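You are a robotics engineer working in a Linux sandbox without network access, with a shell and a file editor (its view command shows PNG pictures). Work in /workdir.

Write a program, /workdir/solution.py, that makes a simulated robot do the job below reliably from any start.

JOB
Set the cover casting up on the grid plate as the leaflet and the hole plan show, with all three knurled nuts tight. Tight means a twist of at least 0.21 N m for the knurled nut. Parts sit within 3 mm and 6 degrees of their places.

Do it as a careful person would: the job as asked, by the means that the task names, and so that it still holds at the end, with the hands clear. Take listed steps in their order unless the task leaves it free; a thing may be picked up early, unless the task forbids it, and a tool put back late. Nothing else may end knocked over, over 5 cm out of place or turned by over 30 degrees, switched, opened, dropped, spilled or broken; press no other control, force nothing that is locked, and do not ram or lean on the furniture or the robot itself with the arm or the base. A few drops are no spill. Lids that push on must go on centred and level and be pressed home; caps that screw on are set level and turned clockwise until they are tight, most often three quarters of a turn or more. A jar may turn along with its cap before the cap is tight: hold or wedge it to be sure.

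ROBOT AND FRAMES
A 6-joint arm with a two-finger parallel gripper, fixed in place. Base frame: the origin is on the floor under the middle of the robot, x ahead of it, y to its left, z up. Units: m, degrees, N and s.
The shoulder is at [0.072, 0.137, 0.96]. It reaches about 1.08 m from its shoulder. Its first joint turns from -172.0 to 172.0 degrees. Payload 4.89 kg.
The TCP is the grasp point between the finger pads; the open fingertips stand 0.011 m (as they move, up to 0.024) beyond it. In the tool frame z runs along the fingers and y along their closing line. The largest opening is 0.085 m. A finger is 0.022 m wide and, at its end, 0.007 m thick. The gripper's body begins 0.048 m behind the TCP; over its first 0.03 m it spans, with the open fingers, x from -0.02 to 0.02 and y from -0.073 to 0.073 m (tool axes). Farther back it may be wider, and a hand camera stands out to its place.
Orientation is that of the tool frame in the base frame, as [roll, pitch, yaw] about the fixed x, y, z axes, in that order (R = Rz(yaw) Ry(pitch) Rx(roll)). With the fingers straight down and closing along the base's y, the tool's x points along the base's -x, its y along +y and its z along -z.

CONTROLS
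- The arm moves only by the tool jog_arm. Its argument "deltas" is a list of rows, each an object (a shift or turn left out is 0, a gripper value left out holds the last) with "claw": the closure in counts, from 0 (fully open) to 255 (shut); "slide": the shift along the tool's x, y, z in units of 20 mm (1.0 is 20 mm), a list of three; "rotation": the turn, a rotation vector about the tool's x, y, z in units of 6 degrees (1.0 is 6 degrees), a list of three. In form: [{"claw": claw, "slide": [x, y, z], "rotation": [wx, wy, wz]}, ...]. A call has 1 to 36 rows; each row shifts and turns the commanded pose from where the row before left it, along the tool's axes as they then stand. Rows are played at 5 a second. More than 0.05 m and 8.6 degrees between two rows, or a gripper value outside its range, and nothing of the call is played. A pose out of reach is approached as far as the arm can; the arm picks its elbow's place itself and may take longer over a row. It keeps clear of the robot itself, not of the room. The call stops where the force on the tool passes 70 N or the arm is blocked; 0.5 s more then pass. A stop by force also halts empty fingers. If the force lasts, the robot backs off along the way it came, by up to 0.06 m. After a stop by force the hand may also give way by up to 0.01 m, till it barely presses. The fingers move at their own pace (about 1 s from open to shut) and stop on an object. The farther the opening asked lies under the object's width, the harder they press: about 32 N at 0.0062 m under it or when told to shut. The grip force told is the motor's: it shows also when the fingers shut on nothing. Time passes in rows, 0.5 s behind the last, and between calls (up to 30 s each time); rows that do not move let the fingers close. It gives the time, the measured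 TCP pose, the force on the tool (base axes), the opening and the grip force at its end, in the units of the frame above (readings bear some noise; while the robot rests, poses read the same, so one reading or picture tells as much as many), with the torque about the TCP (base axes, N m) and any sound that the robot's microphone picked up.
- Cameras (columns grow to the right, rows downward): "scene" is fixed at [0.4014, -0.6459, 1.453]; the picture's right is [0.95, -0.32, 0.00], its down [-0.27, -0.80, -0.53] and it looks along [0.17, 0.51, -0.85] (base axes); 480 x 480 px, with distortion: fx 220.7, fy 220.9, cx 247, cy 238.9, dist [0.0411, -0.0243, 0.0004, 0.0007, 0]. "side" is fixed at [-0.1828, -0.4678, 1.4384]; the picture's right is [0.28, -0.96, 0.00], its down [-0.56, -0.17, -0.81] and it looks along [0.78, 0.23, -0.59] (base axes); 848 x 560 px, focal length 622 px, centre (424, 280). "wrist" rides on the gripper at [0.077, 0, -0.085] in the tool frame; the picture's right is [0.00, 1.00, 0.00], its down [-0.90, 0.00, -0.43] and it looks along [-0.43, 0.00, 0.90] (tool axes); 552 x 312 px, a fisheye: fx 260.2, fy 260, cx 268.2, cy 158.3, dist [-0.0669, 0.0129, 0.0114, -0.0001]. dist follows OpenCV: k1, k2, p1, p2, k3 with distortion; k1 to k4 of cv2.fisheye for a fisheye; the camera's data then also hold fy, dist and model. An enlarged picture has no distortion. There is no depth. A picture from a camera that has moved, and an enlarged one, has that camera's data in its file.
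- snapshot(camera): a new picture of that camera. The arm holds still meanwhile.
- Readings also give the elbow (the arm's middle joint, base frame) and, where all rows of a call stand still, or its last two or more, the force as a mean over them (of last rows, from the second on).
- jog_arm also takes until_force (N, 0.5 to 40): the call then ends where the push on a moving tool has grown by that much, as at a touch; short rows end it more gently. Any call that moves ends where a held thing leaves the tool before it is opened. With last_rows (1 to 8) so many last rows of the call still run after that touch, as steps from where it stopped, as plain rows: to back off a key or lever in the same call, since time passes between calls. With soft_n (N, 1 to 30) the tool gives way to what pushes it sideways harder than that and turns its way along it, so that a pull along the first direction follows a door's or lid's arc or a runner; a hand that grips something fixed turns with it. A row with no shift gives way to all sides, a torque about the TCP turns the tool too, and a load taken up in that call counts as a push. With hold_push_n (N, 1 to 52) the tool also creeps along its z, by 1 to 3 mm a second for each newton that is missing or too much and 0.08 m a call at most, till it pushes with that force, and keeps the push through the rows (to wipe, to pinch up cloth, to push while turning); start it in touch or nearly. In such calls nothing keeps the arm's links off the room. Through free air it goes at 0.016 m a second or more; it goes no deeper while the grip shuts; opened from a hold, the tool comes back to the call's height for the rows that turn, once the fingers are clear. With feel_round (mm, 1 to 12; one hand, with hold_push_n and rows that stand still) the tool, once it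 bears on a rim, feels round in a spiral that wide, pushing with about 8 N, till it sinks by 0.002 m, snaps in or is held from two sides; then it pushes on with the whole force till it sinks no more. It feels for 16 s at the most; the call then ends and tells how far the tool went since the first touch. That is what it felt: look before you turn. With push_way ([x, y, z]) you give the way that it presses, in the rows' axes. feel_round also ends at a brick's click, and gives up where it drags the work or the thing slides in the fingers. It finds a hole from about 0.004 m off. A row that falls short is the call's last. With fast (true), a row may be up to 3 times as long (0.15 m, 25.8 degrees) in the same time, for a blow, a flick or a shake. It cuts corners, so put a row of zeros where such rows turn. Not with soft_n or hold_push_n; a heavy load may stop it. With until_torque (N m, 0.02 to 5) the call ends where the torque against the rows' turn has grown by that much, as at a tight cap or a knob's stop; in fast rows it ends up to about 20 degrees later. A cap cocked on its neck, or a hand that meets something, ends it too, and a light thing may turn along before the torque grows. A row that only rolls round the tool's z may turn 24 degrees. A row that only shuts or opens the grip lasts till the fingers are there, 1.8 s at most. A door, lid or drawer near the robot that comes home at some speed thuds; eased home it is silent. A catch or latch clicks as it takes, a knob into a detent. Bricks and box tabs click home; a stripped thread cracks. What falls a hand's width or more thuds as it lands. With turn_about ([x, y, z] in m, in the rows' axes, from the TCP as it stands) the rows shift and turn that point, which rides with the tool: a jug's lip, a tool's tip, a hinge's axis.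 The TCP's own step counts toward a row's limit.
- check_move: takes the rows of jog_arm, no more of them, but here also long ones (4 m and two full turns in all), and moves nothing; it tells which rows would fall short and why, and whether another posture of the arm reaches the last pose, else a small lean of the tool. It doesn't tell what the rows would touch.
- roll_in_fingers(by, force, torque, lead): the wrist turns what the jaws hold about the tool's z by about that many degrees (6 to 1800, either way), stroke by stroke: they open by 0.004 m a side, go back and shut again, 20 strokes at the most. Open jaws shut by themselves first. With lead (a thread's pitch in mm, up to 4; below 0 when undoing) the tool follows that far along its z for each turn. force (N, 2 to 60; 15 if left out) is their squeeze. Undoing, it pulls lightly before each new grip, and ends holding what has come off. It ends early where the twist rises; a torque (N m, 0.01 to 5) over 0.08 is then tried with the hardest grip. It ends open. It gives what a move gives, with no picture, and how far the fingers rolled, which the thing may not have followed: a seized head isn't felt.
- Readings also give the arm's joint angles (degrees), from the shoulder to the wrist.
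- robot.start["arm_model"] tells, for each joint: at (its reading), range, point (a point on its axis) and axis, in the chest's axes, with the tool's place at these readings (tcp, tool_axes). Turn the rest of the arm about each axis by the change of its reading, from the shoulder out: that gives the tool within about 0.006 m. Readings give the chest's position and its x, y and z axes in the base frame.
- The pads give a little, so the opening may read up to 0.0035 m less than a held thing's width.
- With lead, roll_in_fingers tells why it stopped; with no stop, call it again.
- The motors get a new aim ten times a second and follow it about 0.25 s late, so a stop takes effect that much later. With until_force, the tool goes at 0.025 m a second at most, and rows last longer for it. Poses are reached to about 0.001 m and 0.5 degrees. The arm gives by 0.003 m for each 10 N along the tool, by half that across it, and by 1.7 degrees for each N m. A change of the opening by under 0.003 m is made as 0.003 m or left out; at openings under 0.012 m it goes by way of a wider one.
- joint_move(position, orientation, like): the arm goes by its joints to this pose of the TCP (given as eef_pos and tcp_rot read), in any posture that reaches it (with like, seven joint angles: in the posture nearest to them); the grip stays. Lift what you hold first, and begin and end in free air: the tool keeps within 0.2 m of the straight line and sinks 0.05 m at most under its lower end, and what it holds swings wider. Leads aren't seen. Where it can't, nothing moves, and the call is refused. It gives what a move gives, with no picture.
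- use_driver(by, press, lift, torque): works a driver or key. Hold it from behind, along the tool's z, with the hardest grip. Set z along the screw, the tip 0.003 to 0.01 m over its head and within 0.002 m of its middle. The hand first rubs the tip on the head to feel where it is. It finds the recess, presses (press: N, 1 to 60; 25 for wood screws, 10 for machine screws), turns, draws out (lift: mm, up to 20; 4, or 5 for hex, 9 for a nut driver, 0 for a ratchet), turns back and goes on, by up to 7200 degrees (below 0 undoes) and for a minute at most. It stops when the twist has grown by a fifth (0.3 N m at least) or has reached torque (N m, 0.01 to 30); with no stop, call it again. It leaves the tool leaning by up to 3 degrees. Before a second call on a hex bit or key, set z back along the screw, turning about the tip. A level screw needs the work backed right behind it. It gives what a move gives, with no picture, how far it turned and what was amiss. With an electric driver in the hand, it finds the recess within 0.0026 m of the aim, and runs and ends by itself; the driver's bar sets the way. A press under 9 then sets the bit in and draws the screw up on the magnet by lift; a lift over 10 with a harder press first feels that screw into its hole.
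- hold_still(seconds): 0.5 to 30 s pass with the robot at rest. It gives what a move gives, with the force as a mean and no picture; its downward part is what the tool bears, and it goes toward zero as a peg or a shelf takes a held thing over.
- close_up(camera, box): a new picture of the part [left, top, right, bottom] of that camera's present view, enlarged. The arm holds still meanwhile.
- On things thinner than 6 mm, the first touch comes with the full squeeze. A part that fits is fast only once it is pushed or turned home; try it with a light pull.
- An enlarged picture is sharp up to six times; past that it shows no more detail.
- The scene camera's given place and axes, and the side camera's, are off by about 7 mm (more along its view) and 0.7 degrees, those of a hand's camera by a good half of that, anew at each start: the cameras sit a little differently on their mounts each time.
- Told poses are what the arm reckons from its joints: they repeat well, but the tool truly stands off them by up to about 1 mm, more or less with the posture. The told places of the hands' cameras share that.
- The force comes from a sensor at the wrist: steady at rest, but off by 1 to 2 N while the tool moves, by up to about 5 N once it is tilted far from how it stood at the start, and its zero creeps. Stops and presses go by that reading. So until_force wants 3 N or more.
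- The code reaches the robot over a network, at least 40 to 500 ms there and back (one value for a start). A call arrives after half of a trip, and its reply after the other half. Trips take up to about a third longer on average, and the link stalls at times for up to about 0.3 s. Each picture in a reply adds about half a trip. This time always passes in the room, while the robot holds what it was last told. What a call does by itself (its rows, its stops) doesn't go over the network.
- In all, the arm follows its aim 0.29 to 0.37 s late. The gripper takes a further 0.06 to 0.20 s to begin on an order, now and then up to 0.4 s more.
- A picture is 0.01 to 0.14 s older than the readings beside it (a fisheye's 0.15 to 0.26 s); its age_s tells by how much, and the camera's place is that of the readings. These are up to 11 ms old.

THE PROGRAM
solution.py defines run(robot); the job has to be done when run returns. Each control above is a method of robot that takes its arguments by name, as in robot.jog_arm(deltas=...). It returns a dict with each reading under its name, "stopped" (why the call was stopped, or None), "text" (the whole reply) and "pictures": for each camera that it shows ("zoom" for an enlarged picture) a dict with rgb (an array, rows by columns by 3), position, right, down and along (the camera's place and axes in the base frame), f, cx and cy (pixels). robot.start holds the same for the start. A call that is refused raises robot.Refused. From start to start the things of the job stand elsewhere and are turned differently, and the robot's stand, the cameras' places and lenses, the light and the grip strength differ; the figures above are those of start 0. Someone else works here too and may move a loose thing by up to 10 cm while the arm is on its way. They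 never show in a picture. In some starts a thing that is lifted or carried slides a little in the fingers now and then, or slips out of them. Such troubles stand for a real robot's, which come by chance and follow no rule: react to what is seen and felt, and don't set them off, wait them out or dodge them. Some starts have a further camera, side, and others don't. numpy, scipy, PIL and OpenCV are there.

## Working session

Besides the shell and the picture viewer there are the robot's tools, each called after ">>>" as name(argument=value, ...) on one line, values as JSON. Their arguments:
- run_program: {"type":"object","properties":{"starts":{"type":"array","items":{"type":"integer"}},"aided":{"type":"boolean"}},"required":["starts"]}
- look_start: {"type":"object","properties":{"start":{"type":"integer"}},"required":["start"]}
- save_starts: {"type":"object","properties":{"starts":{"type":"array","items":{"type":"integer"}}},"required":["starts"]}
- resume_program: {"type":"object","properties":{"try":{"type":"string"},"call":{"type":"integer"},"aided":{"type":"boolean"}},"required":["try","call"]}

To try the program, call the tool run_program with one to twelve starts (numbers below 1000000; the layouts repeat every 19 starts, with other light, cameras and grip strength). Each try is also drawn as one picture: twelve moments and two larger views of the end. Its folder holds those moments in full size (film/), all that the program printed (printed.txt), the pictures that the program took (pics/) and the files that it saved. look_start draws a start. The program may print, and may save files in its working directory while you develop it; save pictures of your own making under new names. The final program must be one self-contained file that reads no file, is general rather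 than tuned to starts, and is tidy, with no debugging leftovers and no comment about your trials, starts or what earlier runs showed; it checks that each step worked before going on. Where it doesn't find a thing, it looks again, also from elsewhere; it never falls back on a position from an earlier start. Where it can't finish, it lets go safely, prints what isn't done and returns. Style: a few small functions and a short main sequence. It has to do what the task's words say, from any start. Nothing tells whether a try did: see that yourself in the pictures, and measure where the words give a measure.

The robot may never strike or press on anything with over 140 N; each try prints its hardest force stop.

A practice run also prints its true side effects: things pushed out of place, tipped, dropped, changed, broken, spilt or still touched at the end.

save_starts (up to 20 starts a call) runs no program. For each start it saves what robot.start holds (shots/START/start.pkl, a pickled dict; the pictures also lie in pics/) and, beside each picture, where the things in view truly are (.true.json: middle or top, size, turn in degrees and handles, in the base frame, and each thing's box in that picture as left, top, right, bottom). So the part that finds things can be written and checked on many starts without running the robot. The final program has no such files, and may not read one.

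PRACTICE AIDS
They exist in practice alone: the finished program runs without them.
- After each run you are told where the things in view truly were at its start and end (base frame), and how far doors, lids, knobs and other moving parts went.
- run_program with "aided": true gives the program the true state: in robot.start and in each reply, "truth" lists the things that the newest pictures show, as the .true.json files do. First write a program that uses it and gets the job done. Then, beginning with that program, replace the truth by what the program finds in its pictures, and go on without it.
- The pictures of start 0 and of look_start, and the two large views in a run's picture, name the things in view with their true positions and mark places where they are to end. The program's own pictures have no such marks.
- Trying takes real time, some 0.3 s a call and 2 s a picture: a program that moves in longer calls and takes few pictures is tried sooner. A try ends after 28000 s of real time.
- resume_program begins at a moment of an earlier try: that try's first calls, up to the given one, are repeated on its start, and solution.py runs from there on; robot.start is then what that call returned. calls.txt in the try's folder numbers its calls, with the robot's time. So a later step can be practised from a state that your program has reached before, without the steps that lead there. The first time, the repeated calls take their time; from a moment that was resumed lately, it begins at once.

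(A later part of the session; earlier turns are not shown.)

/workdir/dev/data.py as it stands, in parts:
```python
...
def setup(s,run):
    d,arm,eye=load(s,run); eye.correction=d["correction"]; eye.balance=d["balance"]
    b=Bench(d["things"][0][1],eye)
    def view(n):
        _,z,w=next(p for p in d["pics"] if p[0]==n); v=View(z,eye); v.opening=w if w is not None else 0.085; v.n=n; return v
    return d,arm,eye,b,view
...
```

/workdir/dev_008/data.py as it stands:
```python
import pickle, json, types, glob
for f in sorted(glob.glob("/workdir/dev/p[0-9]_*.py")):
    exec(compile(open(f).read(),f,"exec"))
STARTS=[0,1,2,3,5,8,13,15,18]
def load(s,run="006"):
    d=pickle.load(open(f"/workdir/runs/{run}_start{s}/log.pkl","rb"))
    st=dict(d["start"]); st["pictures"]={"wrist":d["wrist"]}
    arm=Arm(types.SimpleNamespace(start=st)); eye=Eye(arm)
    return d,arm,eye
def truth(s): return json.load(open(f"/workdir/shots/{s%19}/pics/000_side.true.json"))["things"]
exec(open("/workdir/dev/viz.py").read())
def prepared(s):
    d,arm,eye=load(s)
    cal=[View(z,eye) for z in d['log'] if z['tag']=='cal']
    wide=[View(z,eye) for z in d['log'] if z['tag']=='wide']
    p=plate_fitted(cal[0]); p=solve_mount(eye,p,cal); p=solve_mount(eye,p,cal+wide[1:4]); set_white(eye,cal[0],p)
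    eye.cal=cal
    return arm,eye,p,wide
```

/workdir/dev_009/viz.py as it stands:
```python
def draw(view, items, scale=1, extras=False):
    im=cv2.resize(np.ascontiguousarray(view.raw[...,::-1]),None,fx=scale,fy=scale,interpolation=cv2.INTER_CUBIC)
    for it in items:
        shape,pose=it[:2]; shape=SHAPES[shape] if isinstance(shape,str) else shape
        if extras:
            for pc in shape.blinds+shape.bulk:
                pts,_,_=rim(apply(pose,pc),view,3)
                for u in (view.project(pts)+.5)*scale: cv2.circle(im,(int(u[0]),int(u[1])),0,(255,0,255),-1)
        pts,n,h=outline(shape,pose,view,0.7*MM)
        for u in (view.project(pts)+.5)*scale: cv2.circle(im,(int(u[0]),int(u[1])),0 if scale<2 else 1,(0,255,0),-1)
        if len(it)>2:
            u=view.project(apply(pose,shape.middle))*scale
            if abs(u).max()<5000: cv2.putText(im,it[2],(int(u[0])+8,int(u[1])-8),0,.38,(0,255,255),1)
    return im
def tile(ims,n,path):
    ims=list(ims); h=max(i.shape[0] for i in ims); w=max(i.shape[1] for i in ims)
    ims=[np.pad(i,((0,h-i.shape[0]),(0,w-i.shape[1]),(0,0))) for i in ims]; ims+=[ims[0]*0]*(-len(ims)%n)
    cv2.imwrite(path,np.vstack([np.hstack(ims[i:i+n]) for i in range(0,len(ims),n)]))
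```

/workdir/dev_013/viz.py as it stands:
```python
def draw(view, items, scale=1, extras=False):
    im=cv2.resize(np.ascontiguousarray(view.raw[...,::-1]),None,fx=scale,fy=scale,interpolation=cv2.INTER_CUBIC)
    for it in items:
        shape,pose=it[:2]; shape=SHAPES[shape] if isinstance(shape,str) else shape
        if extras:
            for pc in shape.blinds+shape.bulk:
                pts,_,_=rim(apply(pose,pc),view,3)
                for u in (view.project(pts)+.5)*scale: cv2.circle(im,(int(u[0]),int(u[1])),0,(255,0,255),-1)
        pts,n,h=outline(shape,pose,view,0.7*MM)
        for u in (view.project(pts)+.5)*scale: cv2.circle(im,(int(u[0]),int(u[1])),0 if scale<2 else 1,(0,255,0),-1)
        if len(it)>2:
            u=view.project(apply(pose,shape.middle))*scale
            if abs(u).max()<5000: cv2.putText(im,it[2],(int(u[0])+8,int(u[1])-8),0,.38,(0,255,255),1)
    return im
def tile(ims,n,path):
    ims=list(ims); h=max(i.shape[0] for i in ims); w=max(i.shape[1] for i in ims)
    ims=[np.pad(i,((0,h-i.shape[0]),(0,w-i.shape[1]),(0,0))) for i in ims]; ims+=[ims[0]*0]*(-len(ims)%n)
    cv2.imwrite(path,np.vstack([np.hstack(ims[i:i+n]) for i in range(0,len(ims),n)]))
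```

```bash
cd /workdir/runs/014_start2; cut -c1-200 log.txt | grep -v "^  match" | tail -95
```

```text
PRINT 013_start2
  #1 t=640 jog_arm rows=26  pos=[0.2975, -0.6088, 1.0527] F=[-1.0, -0.4, -0.1] T=[0.06, -0.16, 0.0] w=0.0853 g=0.0 stop=None
  #3 t=643 jog_arm rows=7  pos=[0.4158, -0.4888, 1.0525] F=[-1.1, -0.7, -0.8] T=[0.09, -0.18, 0.0] w=0.0853 g=0.0 stop=None
  #5 t=646 jog_arm rows=7  pos=[0.5358, -0.3715, 1.0535] F=[-0.7, -1.0, 0.0] T=[0.12, -0.1, 0.01] w=0.0853 g=0.1 stop=None
  #7 t=649 jog_arm rows=7  pos=[0.6538, -0.2524, 1.053] F=[-1.1, -0.4, -0.2] T=[0.04, -0.17, 0.0] w=0.0853 g=0.1 stop=None
  #9 t=652 jog_arm rows=7  pos=[0.7728, -0.1342, 1.053] F=[-0.6, -0.6, -0.5] T=[0.07, -0.09, 0.0] w=0.0853 g=0.1 stop=None
  #11 t=655 jog_arm rows=7  pos=[0.8909, -0.014, 1.0525] F=[-0.9, -0.4, -0.1] T=[0.06, -0.14, 0.0] w=0.0853 g=0.1 stop=None
stock: sheet[141. 323.] plan[-299.  295.] rack[-300.  -25.] holder[ 345. -100.] washer[345. -50.] washer[ 345. -150.] washer[ 344. -100.] clamp[217. -83.]RIGHT nut[442.  -9.] nut[ 119. -161.] nut[ 264
install ======== ('clamp', 'D4', 30, -90)
pick clamp at [217. -83. -11.] cost 6.0 lean 45/45
  #13 t=691 jog_arm rows=18  pos=[0.3897, -0.4145, 0.8522] F=[-1.2, 1.2, 0.6] T=[-0.09, -0.07, 0.01] w=0.0197 g=0.1 stop=None
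  #14 t=692 jog_arm rows=3  pos=[0.3867, -0.4117, 0.8375] F=[-1.6, 0.8, 0.9] T=[-0.03, -0.08, 0.07] w=0.0197 g=0.0 stop=None
  fit #15 clamp q=0.95 d=[ 0.2 -0.1 -0.2] r=[ 0.  0. -0.]
  rivals [(0, 0.37), (0, 0.37), (1, 0.28), (1, 0.28), (4, 0.94), (3, 0.54)]
  #16 t=696 jog_arm rows=3  pos=[0.3862, -0.412, 0.812] F=[-0.9, 0.8, 0.7] T=[-0.05, -0.02, 0.02] w=0.0197 g=0.1 stop=None
  #17 t=699 jog_arm rows=14 {'until_force': 5} pos=[0.3869, -0.4135, 0.7673] F=[-1.1, 1.2, 1.4] T=[-0.03, 0.02, -0.01] w=0.0197 g=0.1 stop=None
  #18 t=701 jog_arm rows=1  pos=[0.387, -0.4134, 0.7673] F=[-1.3, 1.1, 1.1] T=[-0.04, -0.03, 0.01] w=0.0 g=27.9 stop=None
  TROUBLE in pick : the fingers did not get round it
PRINT clamp for D4: the fingers did not get round it
free_hand 
  #19 t=704 jog_arm rows=11  pos=[0.2971, -0.6079, 1.0536] F=[-0.3, -0.4, -0.7] T=[0.05, -0.07, -0.01] w=0.0853 g=0.1 stop=None
  #21 t=707 jog_arm rows=7  pos=[0.4162, -0.4904, 1.0532] F=[-0.7, -0.3, -0.5] T=[0.04, -0.12, 0.0] w=0.0853 g=0.1 stop=None
  #23 t=710 jog_arm rows=7  pos=[0.5356, -0.3712, 1.0525] F=[-0.8, -0.3, -0.5] T=[0.04, -0.13, -0.01] w=0.0853 g=0.1 stop=None
  #25 t=713 jog_arm rows=7  pos=[0.6541, -0.2527, 1.053] F=[-0.8, -1.2, -0.7] T=[0.16, -0.14, 0.0] w=0.0853 g=0.1 stop=None
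  #27 t=716 jog_arm rows=7  pos=[0.7732, -0.1334, 1.0522] F=[-0.4, -0.6, -0.6] T=[0.08, -0.08, -0.01] w=0.0853 g=0.0 stop=None
  #29 t=719 jog_arm rows=7  pos=[0.8902, -0.0148, 1.0522] F=[-0.8, -0.1, -0.3] T=[0.02, -0.13, -0.01] w=0.0853 g=0.2 stop=None
stock: sheet[141. 323.] plan[-299.  295.] rack[-300.  -25.] holder[ 345. -100.] washer[345. -50.] washer[ 345. -150.] washer[ 344. -100.] clamp[202.  -1.]RIGHT nut[442.  -9.] nut[ 119. -161.] nut[ 264
pick clamp at [202.  -1. -11.] cost 5.9 lean 45/45
  #31 t=755 jog_arm rows=18  pos=[0.4559, -0.4613, 0.8595] F=[-1.1, 1.7, 0.8] T=[-0.12, -0.03, -0.04] w=0.0192 g=0.2 stop=None
  #32 t=756 jog_arm rows=3  pos=[0.4541, -0.4591, 0.8372] F=[-0.9, 0.8, 1.7] T=[0.04, 0.05, 0.04] w=0.0192 g=0.0 stop=None
  fit #33 clamp q=0.85 d=[ 0.5 -0.2 -0.2] r=[ 0.   0.  -0.1]
  rivals [(0, 0.18), (0, 0.19), (1, 0.16), (1, 0.24), (4, 0.86), (4, 0.61)]
  #34 t=760 jog_arm rows=3  pos=[0.456, -0.4599, 0.8117] F=[-1.2, 0.6, 1.2] T=[0.01, -0.02, 0.07] w=0.0192 g=0.1 stop=None
  #35 t=763 jog_arm rows=14 {'until_force': 5} pos=[0.455, -0.4592, 0.7667] F=[-1.0, 1.2, 0.8] T=[-0.07, -0.03, 0.01] w=0.0192 g=0.0 stop=None
  #36 t=765 jog_arm rows=1  pos=[0.455, -0.4592, 0.7668] F=[-1.2, 0.6, 1.6] T=[-0.13, -0.17, 0.06] w=0.0119 g=34.7 stop=None
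  #37 t=767 jog_arm rows=6  pos=[0.4552, -0.4593, 0.7966] F=[-1.0, 1.2, -0.9] T=[-0.08, -0.02, -0.02] w=0.0119 g=34.7 stop=None
put_down at [225.  70.  34.]
  #38 t=773 jog_arm rows=25  pos=[0.4936, -0.5293, 0.8941] F=[-1.4, -1.8, -2.1] T=[0.2, -0.17, -0.04] w=0.0119 g=35.2 stop=None
  #39 t=775 jog_arm rows=4  pos=[0.4948, -0.5302, 0.8166] F=[-1.1, -1.8, -1.6] T=[0.24, -0.17, -0.05] w=0.0119 g=34.6 stop=None
  #40 t=779 jog_arm rows=18 {'until_force': 4} pos=[0.4952, -0.53, 0.7969] F=[-1.3, -2.6, -0.5] T=[0.22, -0.22, -0.03] w=0.0119 g=35.2 stop=stopped in row 16: the force on the tool changed by as much 
  #41 t=780 jog_arm rows=1  pos=[0.4952, -0.53, 0.7969] F=[-2.1, -2.4, -0.2] T=[0.26, -0.25, -0.01] w=0.0216 g=0.0 stop=None
  #42 t=783 jog_arm rows=7  pos=[0.495, -0.5298, 0.8718] F=[-1.4, -2.2, -0.3] T=[0.24, -0.17, -0.07] w=0.0216 g=0.0 stop=None
pick clamp at [240.  70.  27.] cost 6.8 lean 45/45
  #43 t=790 jog_arm rows=29  pos=[0.4693, -0.526, 0.9105] F=[-1.9, 0.5, 0.8] T=[-0.01, -0.12, 0.12] w=0.0297 g=0.1 stop=None
  #44 t=792 jog_arm rows=4  pos=[0.4694, -0.5269, 0.8522] F=[-1.2, 0.5, 0.9] T=[0.0, -0.04, 0.07] w=0.0297 g=0.0 stop=None
  fit #45 clamp q=0.81 d=[ 0.2 -1.1 -0.7] r=[ 0.  -0.   0.1]
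  rivals [(0, 0.51), (0, 0.51), (1, 0.81), (1, 0.7), (3, 0.46), (4, 0.53)]
  #46 t=795 jog_arm rows=3  pos=[0.4694, -0.527, 0.8269] F=[-1.7, 1.3, 1.3] T=[-0.04, -0.07, 0.06] w=0.0297 g=0.1 stop=None
  #47 t=799 jog_arm rows=14 {'until_force': 5} pos=[0.4697, -0.5279, 0.7821] F=[-0.8, 0.6, 0.6] T=[-0.03, -0.02, 0.04] w=0.0297 g=0.0 stop=None
  #48 t=800 jog_arm rows=1  pos=[0.4698, -0.5279, 0.7822] F=[-0.5, 0.7, 1.2] T=[-0.02, -0.01, 0.06] w=0.0219 g=34.6 stop=None
  #49 t=802 jog_arm rows=6  pos=[0.4699, -0.528, 0.8119] F=[-1.1, 0.8, -1.1] T=[-0.02, -0.03, 0.02] w=0.0219 g=35.4 stop=None
put_down at [240.  63.   4.]
  #50 t=807 jog_arm rows=17  pos=[0.4783, -0.5359, 0.8639] F=[0.7, -0.5, -1.5] T=[0.07, 0.01, -0.05] w=0.0219 g=35.0 stop=None
  #51 t=809 jog_arm rows=4  pos=[0.478, -0.5354, 0.787] F=[0.2, -0.6, -1.7] T=[0.1, 0.0, -0.08] w=0.0219 g=34.7 stop=None
  #52 t=813 jog_arm rows=19 {'until_force': 4} pos=[0.4782, -0.5352, 0.7667] F=[0.2, -0.6, -1.8] T=[0.11, 0.0, -0.08] w=0.0219 g=35.0 stop=stopped in row 17: the force on the tool changed by as much a
  #53 t=814 jog_arm rows=1  pos=[0.4782, -0.5352, 0.7667] F=[0.6, -0.6, -0.5] T=[0.13, 0.03, -0.06] w=0.0313 g=0.0 stop=None
  #54 t=817 jog_arm rows=7  pos=[0.478, -0.5351, 0.8421] F=[0.5, -0.7, -0.1] T=[0.11, 0.01, -0.07] w=0.0313 g=0.1 stop=None
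pick clamp at [240.  70. -16.] cost 3.3 lean 0/0
  #55 t=824 jog_arm rows=32  pos=[0.4851, -0.5421, 0.8627] F=[-0.1, 0.1, -0.4] T=[-0.01, -0.01, -0.01] w=0.0284 g=0.0 stop=None
  #56 t=826 jog_arm rows=3  pos=[0.4849, -0.5418, 0.8363] F=[-0.7, 0.0, -0.3] T=[0.01, -0.11, -0.01] w=0.0284 g=0.0 stop=None
  fit #57 clamp q=0.99 d=[-1.6  1.  -0.3] r=[-0. -0.  0.]
  rivals [(0, 0.99), (0, 0.56), (1, 0.49), (1, 0.26), (4, 0.48)]
  #58 t=829 jog_arm rows=3  pos=[0.4836, -0.5415, 0.8121] F=[-0.4, 0.2, -0.4] T=[-0.03, -0.07, 0.0] w=0.0284 g=0.0 stop=None
  #59 t=833 jog_arm rows=14 {'until_force': 5} pos=[0.4827, -0.5403, 0.7659] F=[-0.1, -0.2, 0.0] T=[0.03, -0.02, 0.0] w=0.0284 g=0.0 stop=None
  #60 t=834 jog_arm rows=1  pos=[0.4827, -0.5403, 0.766] F=[-0.5, 0.2, 0.1] T=[0.01, -0.1, 0.01] w=0.0219 g=34.6 stop=None
  #61 t=837 jog_arm rows=6  pos=[0.4827, -0.5409, 0.7962] F=[0.1, -0.5, -2.5] T=[0.07, 0.0, -0.03] w=0.0219 g=35.1 stop=None
line_up to [ 0. 40. 30.]
  #62 t=843 jog_arm rows=28  pos=[0.6309, -0.3493, 0.8645] F=[-1.2, -0.3, -1.6] T=[0.05, -0.18, -0.01] w=0.0219 g=34.9 stop=None
  fit #63 clamp q=0.89 d=[ 1.8 -0.5 -0.7] r=[-0.2 -2.5 -0.4]
  fit #63 plate q=1.00 d=[0.  0.1 0.1] r=[ 0. -0. -0.]
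seat home [ 0.6342 -0.3511  0.818 ]
  #64 t=846 jog_arm rows=3  pos=[0.6339, -0.351, 0.8504] F=[-0.3, 0.7, -1.2] T=[-0.09, -0.07, -0.01] w=0.0219 g=35.0 stop=None
  #65 t=852 jog_arm rows=26 {'until_force': 8} pos=[0.6349, -0.3522, 0.8178] F=[-0.1, 0.3, -0.2] T=[0.01, -0.05, 0.0] w=0.0219 g=34.8 stop=stopped in row 26: the force on the tool changed by as much a
  #66 t=853 jog_arm rows=1  pos=[0.6349, -0.3522, 0.8178] F=[-0.4, -0.1, 0.0] T=[0.02, -0.08, 0.01] w=0.0297 g=0.1 stop=None
  #67 t=856 jog_arm rows=6  pos=[0.6348, -0.3517, 0.8675] F=[-0.4, 0.1, -1.0] T=[-0.01, -0.07, -0.02] w=0.0297 g=0.0 stop=None
is_home 
  fit #68 clamp q=0.89 d=[ 0.2 -0.8 -0.1] r=[ 0.   0.  -0.4]
PRINT done
```

>>> resume_program(try="013_start0", call=313)

```text
start 0: the program ran to its end; ended at 739 s after 57 calls; force stops 0; side effects: none; picture: runs/015_start0/film.png
truly, at the start (base frame, m): rest button middle [1.013, 0.101, 0.756], turned 73.0 degrees; rest button middle [0.822, -0.103, 0.764], turned 54.0 degrees; rest button middle [0.554, -0.146, 0.756], turned 54.0 degrees; bullet dowel middle [0.736, 0.01, 0.763], turned -23.0 degrees; bullet dowel middle [1.076, 0.06, 0.763], turned -23.0 degrees; heel post middle [0.972, -0.133, 0.764], turned 125.0 degrees; heel post middle [1.044, -0.08, 0.764], turned 104.0 degrees; heel post middle [0.766, 0.095, 0.764], turned 72.0 degrees; probe ball post middle [0.797, -0.034, 0.766], turned -121.0 degrees; cover casting middle [0.417, -0.587, 0.756], turned 29.0 degrees; strap clamp middle [0.497, -0.409, 0.746], turned -69.0 degrees; thick washer middle [0.361, -0.353, 0.755], turned -135.0 degrees; strap clamp middle [0.493, -0.246, 0.746], turned 132.0 degrees; thick washer middle [0.396, -0.389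, 0.755], turned -134.0 degrees; strap clamp middle [0.512, -0.519, 0.746], turned -35.0 degrees; thick washer middle [0.432, -0.424, 0.755], turned -135.0 degrees
truly, at the end (base frame, m): rest button middle [0.711, -0.215, 0.766], turned 43.0 degrees; rest button middle [0.626, -0.187, 0.766], turned 84.0 degrees; rest button middle [0.682, -0.131, 0.766], turned 99.0 degrees; bullet dowel middle [0.74, -0.187, 0.773], turned -54.0 degrees; bullet dowel middle [0.655, -0.216, 0.773], turned 83.0 degrees; heel post middle [0.739, -0.074, 0.774], turned 50.0 degrees; heel post middle [0.57, -0.244, 0.774], turned 104.0 degrees; heel post middle [0.768, -0.272, 0.774], turned 77.0 degrees; probe ball post middle [0.797, -0.034, 0.766], turned -121.0 degrees; cover casting middle [0.683, -0.187, 0.798], turned -135.0 degrees; strap clamp middle [0.596, -0.217, 0.798], turned -135.0 degrees; thick washer middle [0.597, -0.215, 0.808], turned -123.0 degrees; strap clamp middle [0.712, -0.101, 0.798], turned 45.0 degrees; thick washer middle [0.711, -0.102, 0.808], turned -44.0 degrees; strap clamp middle [0.741, -0.246, 0.798], turned -45.0 degrees; thick washer middle [0.738, -0.243, 0.808], turned 118.0 degrees
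013_start0
washer for D4: the washer is not where it was
washer for D4: the fingers did not get round it
done
```

>>> resume_program(try="013_start16", call=244)

```text
start 16: the program ran to its end; ended at 734 s after 49 calls; force stops 0; side effects: none; picture: runs/016_start16/film.png
truly, at the start (base frame, m): rest button middle [1.022, 0.005, 0.756], turned 159.0 degrees; rest button middle [0.758, -0.012, 0.756], turned 17.0 degrees; rest button middle [0.978, -0.273, 0.756], turned 34.0 degrees; bullet dowel middle [0.794, 0.08, 0.763], turned 124.0 degrees; bullet dowel middle [0.892, -0.268, 0.763], turned 34.0 degrees; heel post middle [0.778, -0.166, 0.764], turned -60.0 degrees; heel post middle [0.868, -0.364, 0.764], turned -158.0 degrees; heel post middle [0.847, 0.094, 0.764], turned -65.0 degrees; probe ball post middle [0.559, -0.215, 0.766], turned 63.0 degrees; cover casting middle [0.567, -0.555, 0.756], turned 109.0 degrees; strap clamp middle [0.455, -0.262, 0.746], turned -161.0 degrees; thick washer middle [0.325, -0.459, 0.755], turned -135.0 degrees; strap clamp middle [0.399, -0.375, 0.746], turned 89.0 degrees; thick washer middle [0.361, -0.494, 0.755], turned -138.0 degrees; strap clamp middle [0.608, -0.139, 0.746], turned 151.0 degrees; thick washer middle [0.396, -0.53, 0.755], turned -135.0 degrees
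truly, at the end (base frame, m): rest button middle [0.591, -0.293, 0.766], turned 113.0 degrees; rest button middle [0.676, -0.321, 0.766], turned 17.0 degrees; rest button middle [0.647, -0.237, 0.766], turned 49.0 degrees; bullet dowel middle [0.619, -0.322, 0.773], turned 80.0 degrees; bullet dowel middle [0.704, -0.293, 0.773], turned 19.0 degrees; heel post middle [0.732, -0.378, 0.774], turned -74.0 degrees; heel post middle [0.703, -0.18, 0.774], turned -98.0 degrees; heel post middle [0.534, -0.35, 0.774], turned 175.0 degrees; probe ball post middle [0.559, -0.215, 0.766], turned 63.0 degrees; cover casting middle [0.647, -0.293, 0.798], turned -135.0 degrees; strap clamp middle [0.705, -0.352, 0.798], turned -45.0 degrees; thick washer middle [0.325, -0.459, 0.755], turned -135.0 degrees; strap clamp middle [0.56, -0.323, 0.798], turned -135.0 degrees; thick washer middle [0.361, -0.494, 0.755], turned -138.0 degrees; strap clamp middle [0.677, -0.207, 0.798], turned 45.0 degrees; thick washer middle [0.396, -0.53, 0.755], turned -135.0 degrees
013_start16
done
```

>>> resume_program(try="013_start12", call=500)

```text
start 12: the program ran to its end; ended at 1657 s after 72 calls; force stops 0; side effects: none; picture: runs/017_start12/film.png
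truly, at the start (base frame, m): rest button middle [0.91, -0.166, 0.756], turned 71.0 degrees; rest button middle [0.495, -0.231, 0.756], turned -92.0 degrees; rest button middle [0.858, -0.02, 0.756], turned 70.0 degrees; bullet dowel middle [0.967, 0.005, 0.763], turned -118.0 degrees; bullet dowel middle [0.493, -0.156, 0.763], turned -18.0 degrees; heel post middle [0.667, -0.122, 0.764], turned -24.0 degrees; heel post middle [0.589, -0.127, 0.764], turned 67.0 degrees; heel post middle [0.563, -0.092, 0.764], turned 148.0 degrees; probe ball post middle [0.549, -0.16, 0.766], turned -97.0 degrees; cover casting middle [0.491, -0.525, 0.756], turned -90.0 degrees; strap clamp middle [0.209, -0.42, 0.746], turned 60.0 degrees; thick washer middle [0.255, -0.46, 0.755], turned -135.0 degrees; strap clamp middle [0.374, -0.434, 0.746], turned -60.0 degrees; thick washer middle [0.29, -0.495, 0.755], turned -135.0 degrees; strap clamp middle [0.376, -0.305, 0.746], turned -28.0 degrees; thick washer middle [0.325, -0.53, 0.755], turned -135.0 degrees
truly, at the end (base frame, m): rest button middle [0.52, -0.294, 0.766], turned -20.0 degrees; rest button middle [0.577, -0.237, 0.766], turned -31.0 degrees; rest button middle [0.605, -0.322, 0.766], turned 65.0 degrees; bullet dowel middle [0.548, -0.322, 0.774], turned -106.0 degrees; bullet dowel middle [0.633, -0.293, 0.773], turned -33.0 degrees; heel post middle [0.661, -0.378, 0.774], turned -41.0 degrees; heel post middle [0.463, -0.35, 0.774], turned -39.0 degrees; heel post middle [0.633, -0.18, 0.774], turned -153.0 degrees; probe ball post middle [0.577, -0.463, 0.776], turned -29.0 degrees; cover casting middle [0.577, -0.294, 0.798], turned -135.0 degrees; strap clamp middle [0.49, -0.323, 0.798],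 turned -135.0 degrees; thick washer middle [0.492, -0.322, 0.807], turned -88.0 degrees; strap clamp middle [0.635, -0.352, 0.798], turned -45.0 degrees; thick washer middle [0.605, -0.208, 0.807], turned -45.0 degrees; strap clamp middle [0.607, -0.207, 0.798], turned 45.0 degrees; thick washer middle [0.633, -0.35, 0.807], turned -67.0 degrees
013_start12
ball for G5: the fingers did not get round it
ball for G5: the fingers did not get round it
done
```

```bash
cd /workdir/runs; for r in 015_start0 017_start12; do grep -v "^  match" $r/log.txt | grep -v "w=0.085" | sed -e 's/T=\[[^]]*\]//' -e 's/sheet.*holder//' | cut -c1-170; done; cat /tmp/mc.txt
```

```text
PRINT 013_start0
stock: [ 345. -100.] washer[418. -47.]L nut[ 431. -116.] nut[ 247. -169.] nut[193.   3.] ball[-190.  -67.]
install ======== ('washer', 'D4', 42, 0)
pick washer at [418. -47.  -7.] cost 9.8 lean 36/55
  #13 t=660 jog_arm rows=12  pos=[0.3612, -0.4739, 0.8576] F=[0.4, 0.0, -1.4]  w=0.032 g=0.0 stop=None
  #14 t=662 jog_arm rows=3  pos=[0.3601, -0.4734, 0.839] F=[0.7, 0.5, -1.0]  w=0.032 g=0.1 stop=None
  fit #15 washer q=0.28 d=[ 0.7 -1.2  0.1] r=[  4.5  -2.3 -23. ]
  rivals [(1, 0.39), (1, 0.24)]
  TROUBLE in pick : the washer is not where it was
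PRINT washer for D4: the washer is not where it was
free_hand 
  #16 t=665 jog_arm rows=12  pos=[0.4053, -0.5044, 1.0529] F=[0.2, 0.2, -0.7]  w=0.0849 g=0.1 stop=None
  #18 t=667 jog_arm rows=7  pos=[0.5227, -0.386, 1.0523] F=[-0.2, 0.1, -0.2]  w=0.0849 g=0.1 stop=None
  #20 t=670 jog_arm rows=7  pos=[0.6416, -0.2667, 1.0522] F=[-0.1, 0.0, -0.8]  w=0.0849 g=0.1 stop=None
  #22 t=672 jog_arm rows=7  pos=[0.7599, -0.1476, 1.052] F=[-0.3, -0.2, -0.6]  w=0.0849 g=0.1 stop=None
  #24 t=674 jog_arm rows=7  pos=[0.8797, -0.0299, 1.0516] F=[0.0, 0.0, -0.2]  w=0.0849 g=0.1 stop=None
  #26 t=676 jog_arm rows=6  pos=[0.8886, 0.0787, 1.0528] F=[-0.5, -0.4, 0.0]  w=0.0849 g=0.0 stop=None
stock: [ 345. -100.] washer[411. -51.]L nut[ 247. -169.] nut[ 431. -116.] nut[193.   3.] ball[-190.  -67.]
pick washer at [411. -51.  -8.] cost 12.6 lean 34/55
  #28 t=686 jog_arm rows=21  pos=[0.3621, -0.4634, 0.8589] F=[-0.2, 0.8, -1.3]  w=0.0313 g=0.1 stop=None
  #29 t=687 jog_arm rows=3  pos=[0.3631, -0.4656, 0.8397] F=[0.0, 0.6, -1.5]  w=0.0313 g=0.2 stop=None
  fit #30 washer q=0.80 d=[-3.2 -0.6 -0.4] r=[ 3.3 -3.5  1.5]
  rivals [(0, 0.54), (1, 0.44), (1, 0.17)]
  #31 t=689 jog_arm rows=3  pos=[0.3591, -0.4677, 0.813] F=[0.2, 0.2, -1.1]  w=0.0313 g=0.0 stop=None
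  #32 t=692 jog_arm rows=14 {'until_force': 5} pos=[0.3591, -0.4679, 0.7684] F=[-0.1, 0.1, -1.7]  w=0.0313 g=0.0 stop=None
  #33 t=693 jog_arm rows=1  pos=[0.359, -0.4679, 0.7683] F=[-0.4, 0.0, -1.2]  w=0.0 g=23.6 stop=stopped in row 1: the held thing left the tool; the commanded pose is now 
  TROUBLE in pick : the fingers did not get round it
PRINT washer for D4: the fingers did not get round it
free_hand 
stock: [ 345. -100.] washer[392. -38.] nut[ 246. -169.] nut[ 430. -116.] nut[192.   3.] ball[-190.  -67.]
pick washer at [392. -38. -19.] cost 3.8 lean 0/0
  #44 t=715 jog_arm rows=20  pos=[0.4046, -0.4652, 0.8613] F=[0.5, 0.8, 0.0]  w=0.032 g=0.1 stop=None
  #45 t=716 jog_arm rows=3  pos=[0.4056, -0.4663, 0.8356] F=[-0.4, 0.3, -0.1]  w=0.032 g=0.0 stop=None
  fit #46 washer q=0.87 d=[-0.3 -1.   0.1] r=[-0. -0. -0.]
  rivals [(0, 0.87), (1, 0.3), (1, 0.3)]
  #47 t=718 jog_arm rows=3  pos=[0.4051, -0.4684, 0.811] F=[-0.1, 0.3, -0.3]  w=0.032 g=0.1 stop=None
  #48 t=721 jog_arm rows=14 {'until_force': 5} pos=[0.4057, -0.468, 0.7656] F=[-0.1, 0.3, -0.1]  w=0.032 g=0.1 stop=None
  #49 t=723 jog_arm rows=1  pos=[0.4057, -0.468, 0.7657] F=[0.0, 0.1, 0.2]  w=0.0232 g=31.8 stop=None
  #50 t=725 jog_arm rows=6  pos=[0.4057, -0.4681, 0.7954] F=[0.5, 0.2, -0.8]  w=0.0232 g=32.3 stop=None
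line_up to [ 0. 40. 42.]
  #51 t=730 jog_arm rows=22  pos=[0.7379, -0.2449, 0.863] F=[-0.2, 0.5, -0.6]  w=0.0228 g=32.2 stop=None
  fit #52 washer q=0.86 d=[ 0.7 -0.7 -0.1] r=[-0.1 -1.5  0. ]
  fit #52 plate q=1.00 d=[ 0.2  0.1 -0.1] r=[ 0.  0. -0.]
seat home [ 0.7399 -0.2451  0.8297]
  #53 t=732 jog_arm rows=3  pos=[0.7397, -0.2453, 0.8496] F=[0.3, 0.0, -0.4]  w=0.0228 g=32.3 stop=None
  #54 t=736 jog_arm rows=17 {'until_force': 8} pos=[0.7393, -0.2449, 0.8298] F=[-1.2, 1.2, 5.5]  w=0.0228 g=32.2 stop=None
  #55 t=737 jog_arm rows=1  pos=[0.7393, -0.2449, 0.8298] F=[-0.4, 0.6, 0.0]  w=0.0315 g=0.0 stop=None
  #56 t=739 jog_arm rows=6  pos=[0.739, -0.2445, 0.8775] F=[0.1, -0.1, -0.3]  w=0.0315 g=0.0 stop=None
is_home 
  fit #57 washer q=0.71 d=[-0.8  0.6  0.4] r=[-0. -0. -0.]
PRINT done
PRINT 013_start12
stock: [ 346. -100.] ball[ -70. -115.]L
install ======== ('ball', 'G5', -12, 0)
pick ball at [ -70. -115.   -4.] cost 4.6 lean 35/0
  #13 t=1530 jog_arm rows=13  pos=[0.5591, -0.1813, 0.8591] F=[-0.7, -1.0, -0.6]  w=0.0256 g=0.1 stop=None
  #14 t=1532 jog_arm rows=3  pos=[0.5589, -0.1814, 0.8387] F=[-0.7, -1.0, -0.6]  w=0.0256 g=0.1 stop=None
  fit #15 ball q=0.94 d=[ 0.9 -0.1  0.5] r=[-1.4  2.2 -0.7]
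  rivals [(0, 0.54), (1, 0.93), (1, 0.49)]
  #16 t=1534 jog_arm rows=3  pos=[0.5613, -0.1811, 0.8146] F=[-1.0, -1.1, -0.6]  w=0.0256 g=0.1 stop=None
  #17 t=1537 jog_arm rows=14 {'until_force': 5} pos=[0.5611, -0.1812, 0.7745] F=[-1.6, -0.4, -0.2]  w=0.0256 g=0.2 stop=stopped in row 13: the force on the tool changed b
  TROUBLE in pick : the fingers did not get round it
PRINT ball for G5: the fingers did not get round it
free_hand 
stock: [ 346. -100.] ball[ -70. -115.]L
pick ball at [ -70. -115.   -3.] cost 6.9 lean 35/0
  #30 t=1559 jog_arm rows=15  pos=[0.5576, -0.18, 0.8578] F=[-1.1, -0.9, -0.9]  w=0.0256 g=0.1 stop=None
  #31 t=1561 jog_arm rows=3  pos=[0.5591, -0.1819, 0.8394] F=[-1.2, -0.9, -0.6]  w=0.0256 g=0.2 stop=None
  fit #32 ball q=0.93 d=[0.2 0.4 0.4] r=[0.7 1.3 0.4]
  rivals [(0, 0.54), (1, 0.93), (1, 0.69)]
  #33 t=1562 jog_arm rows=3  pos=[0.5592, -0.1806, 0.815] F=[-1.3, -1.0, -0.8]  w=0.0256 g=0.0 stop=None
  #34 t=1566 jog_arm rows=14 {'until_force': 5} pos=[0.5603, -0.181, 0.7748] F=[-1.0, -0.9, -1.1]  w=0.0256 g=0.0 stop=stopped in row 13: the force on the tool changed by
  TROUBLE in pick : the fingers did not get round it
PRINT ball for G5: the fingers did not get round it
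free_hand 
stock: [ 346. -100.] ball[ -70. -115.]L
pick ball at [ -70. -115.   -4.] cost 8.2 lean 2/35
  #45 t=1587 jog_arm rows=16  pos=[0.5633, -0.1823, 0.8623] F=[-0.3, -0.2, -0.3]  w=0.0252 g=0.0 stop=None
  #46 t=1588 jog_arm rows=3  pos=[0.561, -0.1829, 0.8424] F=[-0.6, -0.6, -0.1]  w=0.0252 g=0.1 stop=None
  fit #47 ball q=0.91 d=[ 0.6 -0.5  0.3] r=[-3.9  2.  -3.2]
  rivals [(0, 0.38), (1, 0.92), (1, 0.45)]
  #48 t=1590 jog_arm rows=3  pos=[0.5637, -0.1824, 0.8168] F=[-0.7, 0.1, 0.0]  w=0.0252 g=0.0 stop=None
  #49 t=1594 jog_arm rows=14 {'until_force': 5} pos=[0.5626, -0.1808, 0.7719] F=[-0.6, 0.2, 0.1]  w=0.0252 g=0.0 stop=None
  #50 t=1595 jog_arm rows=1  pos=[0.5625, -0.1809, 0.772] F=[-1.0, 0.0, 0.1]  w=0.0176 g=31.2 stop=None
  #51 t=1597 jog_arm rows=6  pos=[0.5623, -0.1808, 0.8023] F=[-0.7, -0.3, -1.1]  w=0.0176 g=30.8 stop=None
put_down at [220. -57.   6.]
  #52 t=1604 jog_arm rows=33  pos=[0.4089, -0.4373, 0.8648] F=[-1.0, -1.0, -1.5]  w=0.0176 g=30.9 stop=None
  #53 t=1606 jog_arm rows=4  pos=[0.4088, -0.4378, 0.7889] F=[-1.2, -1.1, -1.3]  w=0.0176 g=30.8 stop=None
  #54 t=1610 jog_arm rows=19 {'until_force': 4} pos=[0.4088, -0.4379, 0.7677] F=[-1.3, -1.0, -0.6]  w=0.0176 g=30.8 stop=stopped in row 18: the force on the tool changed 
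  #55 t=1611 jog_arm rows=1  pos=[0.4089, -0.4379, 0.7677] F=[-1.2, -0.7, -1.1]  w=0.0263 g=0.0 stop=None
  #56 t=1613 jog_arm rows=7  pos=[0.4092, -0.4382, 0.8426] F=[-0.8, -1.1, -1.0]  w=0.0263 g=0.0 stop=None
pick ball at [220. -60. -13.] cost 5.7 lean 35/55
  #57 t=1620 jog_arm rows=26  pos=[0.3984, -0.4272, 0.859] F=[-0.7, -1.2, -0.9]  w=0.0263 g=0.0 stop=None
  #58 t=1621 jog_arm rows=3  pos=[0.3999, -0.428, 0.8386] F=[-1.4, -0.9, -0.2]  w=0.0263 g=0.1 stop=None
  fit #59 ball q=0.96 d=[-1.8 -0.4  0. ] r=[-0.9  0.5  0.7]
  rivals [(0, 0.21), (1, 0.96), (1, 0.96)]
  #60 t=1623 jog_arm rows=3  pos=[0.3967, -0.4285, 0.8138] F=[-0.9, -1.0, -0.6]  w=0.0263 g=0.1 stop=None
  #61 t=1626 jog_arm rows=14 {'until_force': 5} pos=[0.3976, -0.4292, 0.7686] F=[-0.7, -0.8, -0.7]  w=0.0263 g=0.1 stop=None
  #62 t=1628 jog_arm rows=1  pos=[0.3975, -0.4294, 0.7687] F=[-0.9, -1.0, -0.8]  w=0.0173 g=30.6 stop=None
  #63 t=1630 jog_arm rows=6  pos=[0.3977, -0.4292, 0.7986] F=[-1.2, -1.2, -1.8]  w=0.0173 g=30.6 stop=None
line_up to [120.  80. -12.]
  #64 t=1636 jog_arm rows=25  pos=[0.563, -0.4769, 0.8741] F=[-0.6, -2.6, -0.9]  w=0.0173 g=30.7 stop=None
  #65 t=1637 jog_arm rows=4  pos=[0.5629, -0.478, 0.8213] F=[-0.8, -2.6, -0.7]  w=0.0173 g=31.0 stop=None
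  fit #66 ball q=0.87 d=[ 0.7 -0.6  1.1] r=[-0.   6.1 -0. ]
  fit #66 plate q=1.00 d=[-0.8  0.  -0. ] r=[-0.  0. -0.]
seat home [ 0.5621 -0.4777  0.7893]
  #67 t=1639 jog_arm rows=3  pos=[0.5617, -0.4779, 0.8048] F=[-0.5, -2.5, -0.9]  w=0.0173 g=30.8 stop=None
  #68 t=1641 jog_arm rows=14 {'until_force': 8} pos=[0.5617, -0.4777, 0.8002] F=[-0.4, -2.5, 0.6]  w=0.0173 g=30.6 stop=stopped in row 7: the force on the tool changed by
  #69 t=1654 jog_arm rows=5 {'hold_push_n': 10, 'feel_round': 4, 'push_way': [-0.7547095802227719, -1.1102230246251565e-16, 0.6560590289905072]} pos=[0.5647, -0.4756, 0.7
      ["joints allow a turn about the tool's z of: [120.0, -230.0]", 'the tool went since the first touch: [0.0029, 0.0023, -0.0136]', 'stopped in row 5: it sank and bear
  #70 t=1655 jog_arm rows=1  pos=[0.5647, -0.4756, 0.7864] F=[-0.5, -2.2, -0.4]  w=0.0252 g=0.1 stop=None
  #71 t=1657 jog_arm rows=6  pos=[0.5645, -0.476, 0.836] F=[-0.5, -2.2, -0.9]  w=0.0252 g=0.1 stop=None
is_home 
  fit #72 ball q=0.73 d=[ 0.2  0.2 -0.2] r=[ 0. -0.  0.]
PRINT done
('ball', 'dropped', 1) 11 fail 0 shifted 5 max t 13.8
('ball', 'moved', 0) 10 fail 0 shifted 0 max t 1.1
('button', 'dropped', 0) 4 fail 0 shifted 0 max t 0.3
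('button', 'dropped', 1) 20 fail 0 shifted 13 max t 2.2
('button', 'dropped', 2) 9 fail 0 shifted 9 max t 22.0
('button', 'moved', 0) 30 fail 0 shifted 0 max t 1.1
('button', 'moved', 1) 1 fail 0 shifted 1 max t 2.0
('casting', 'dropped', 0) 12 fail 0 shifted 0 max t 0.1
('casting', 'moved', 0) 10 fail 0 shifted 0 max t 0.0
('clamp', 'dropped', 0) 10 fail 0 shifted 1 max t 1.2
('clamp', 'dropped', 2) 1 fail 0 shifted 1 max t 1.9
('clamp', 'dropped', 3) 8 fail 0 shifted 8 max t 1.8
('clamp', 'dropped', 4) 7 fail 0 shifted 7 max t 3.0
('clamp', 'moved', 0) 40 fail 0 shifted 2 max t 1.7
('dowel', 'dropped', 1) 14 fail 1 shifted 9 max t 3.7
('dowel', 'moved', 0) 16 fail 1 shifted 0 max t 1.6
('heel', 'dropped', 1) 30 fail 0 shifted 11 max t 2.5
('heel', 'moved', 0) 31 fail 0 shifted 0 max t 0.3
('heel', 'moved', 1) 2 fail 0 shifted 1 max t 2.5
('nut', 'dropped', 0) 8 fail 0 shifted 1 max t 4.6
('nut', 'dropped', 1) 15 fail 0 shifted 15 max t 5.4
('nut', 'dropped', 2) 10 fail 1 shifted 9 max t 10.6
('nut', 'moved', 0) 26 fail 0 shifted 1 max t 1.1
('washer', 'dropped', 0) 15 fail 1 shifted 1 max t 2.5
('washer', 'dropped', 1) 22 fail 2 shifted 20 max t 14.4
('washer', 'moved', 0) 38 fail 0 shifted 0 max t 0.4
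(116, 6, 'dowel', 'moved', 0, array([-314.,  151.,    2.]), 0, np.float64(1.08), False, [], 0.2)
(238, 5, 'washer', 'dropped', 1, array([163., -62., -10.]), 0, np.float64(0.5), False, [], 1.2)
(284, 13, 'dowel', 'dropped', 1, array([-69., -61.,   9.]), 22, np.float64(0.64), False, [], 0.6)
(315, 7, 'washer', 'dropped', 1, array([ 116., -111.,  -10.]), 0, np.float64(0.5), False, [], 0.9)
(341, 17, 'nut', 'dropped', 2, array([-66.,  -4.,   9.]), 22, np.float64(0.71), False, [], 1.8)
(349, 3, 'washer', 'dropped', 0, array([29., 24.,  4.]), 22, np.float64(0.7), False, [], 1.0)
```

```bash
cd /workdir/dev; cat > /tmp/w5.py <<'E'
exec(open("data.py").read())
d,arm,eye,b,view=setup(12,"017"); ims=[]
for f in d["fits"]:
    if f[0] in (66,59,15) and f[1]=="ball":
        v=view(f[0]); ims+=[draw(v,[("ball",f[2])],1),draw(v,[("ball",f[6])],1)]
d,arm,eye,b,view=setup(0,"015")
for f in d["fits"]:
    if f[0] in (15,30):
        v=view(f[0]); ims+=[draw(v,[("washer",f[6])],1)]
tile(ims,4,"/workdir/v/a.jpg")
E
python3 /tmp/w5.py
```

```text
(no output)
```

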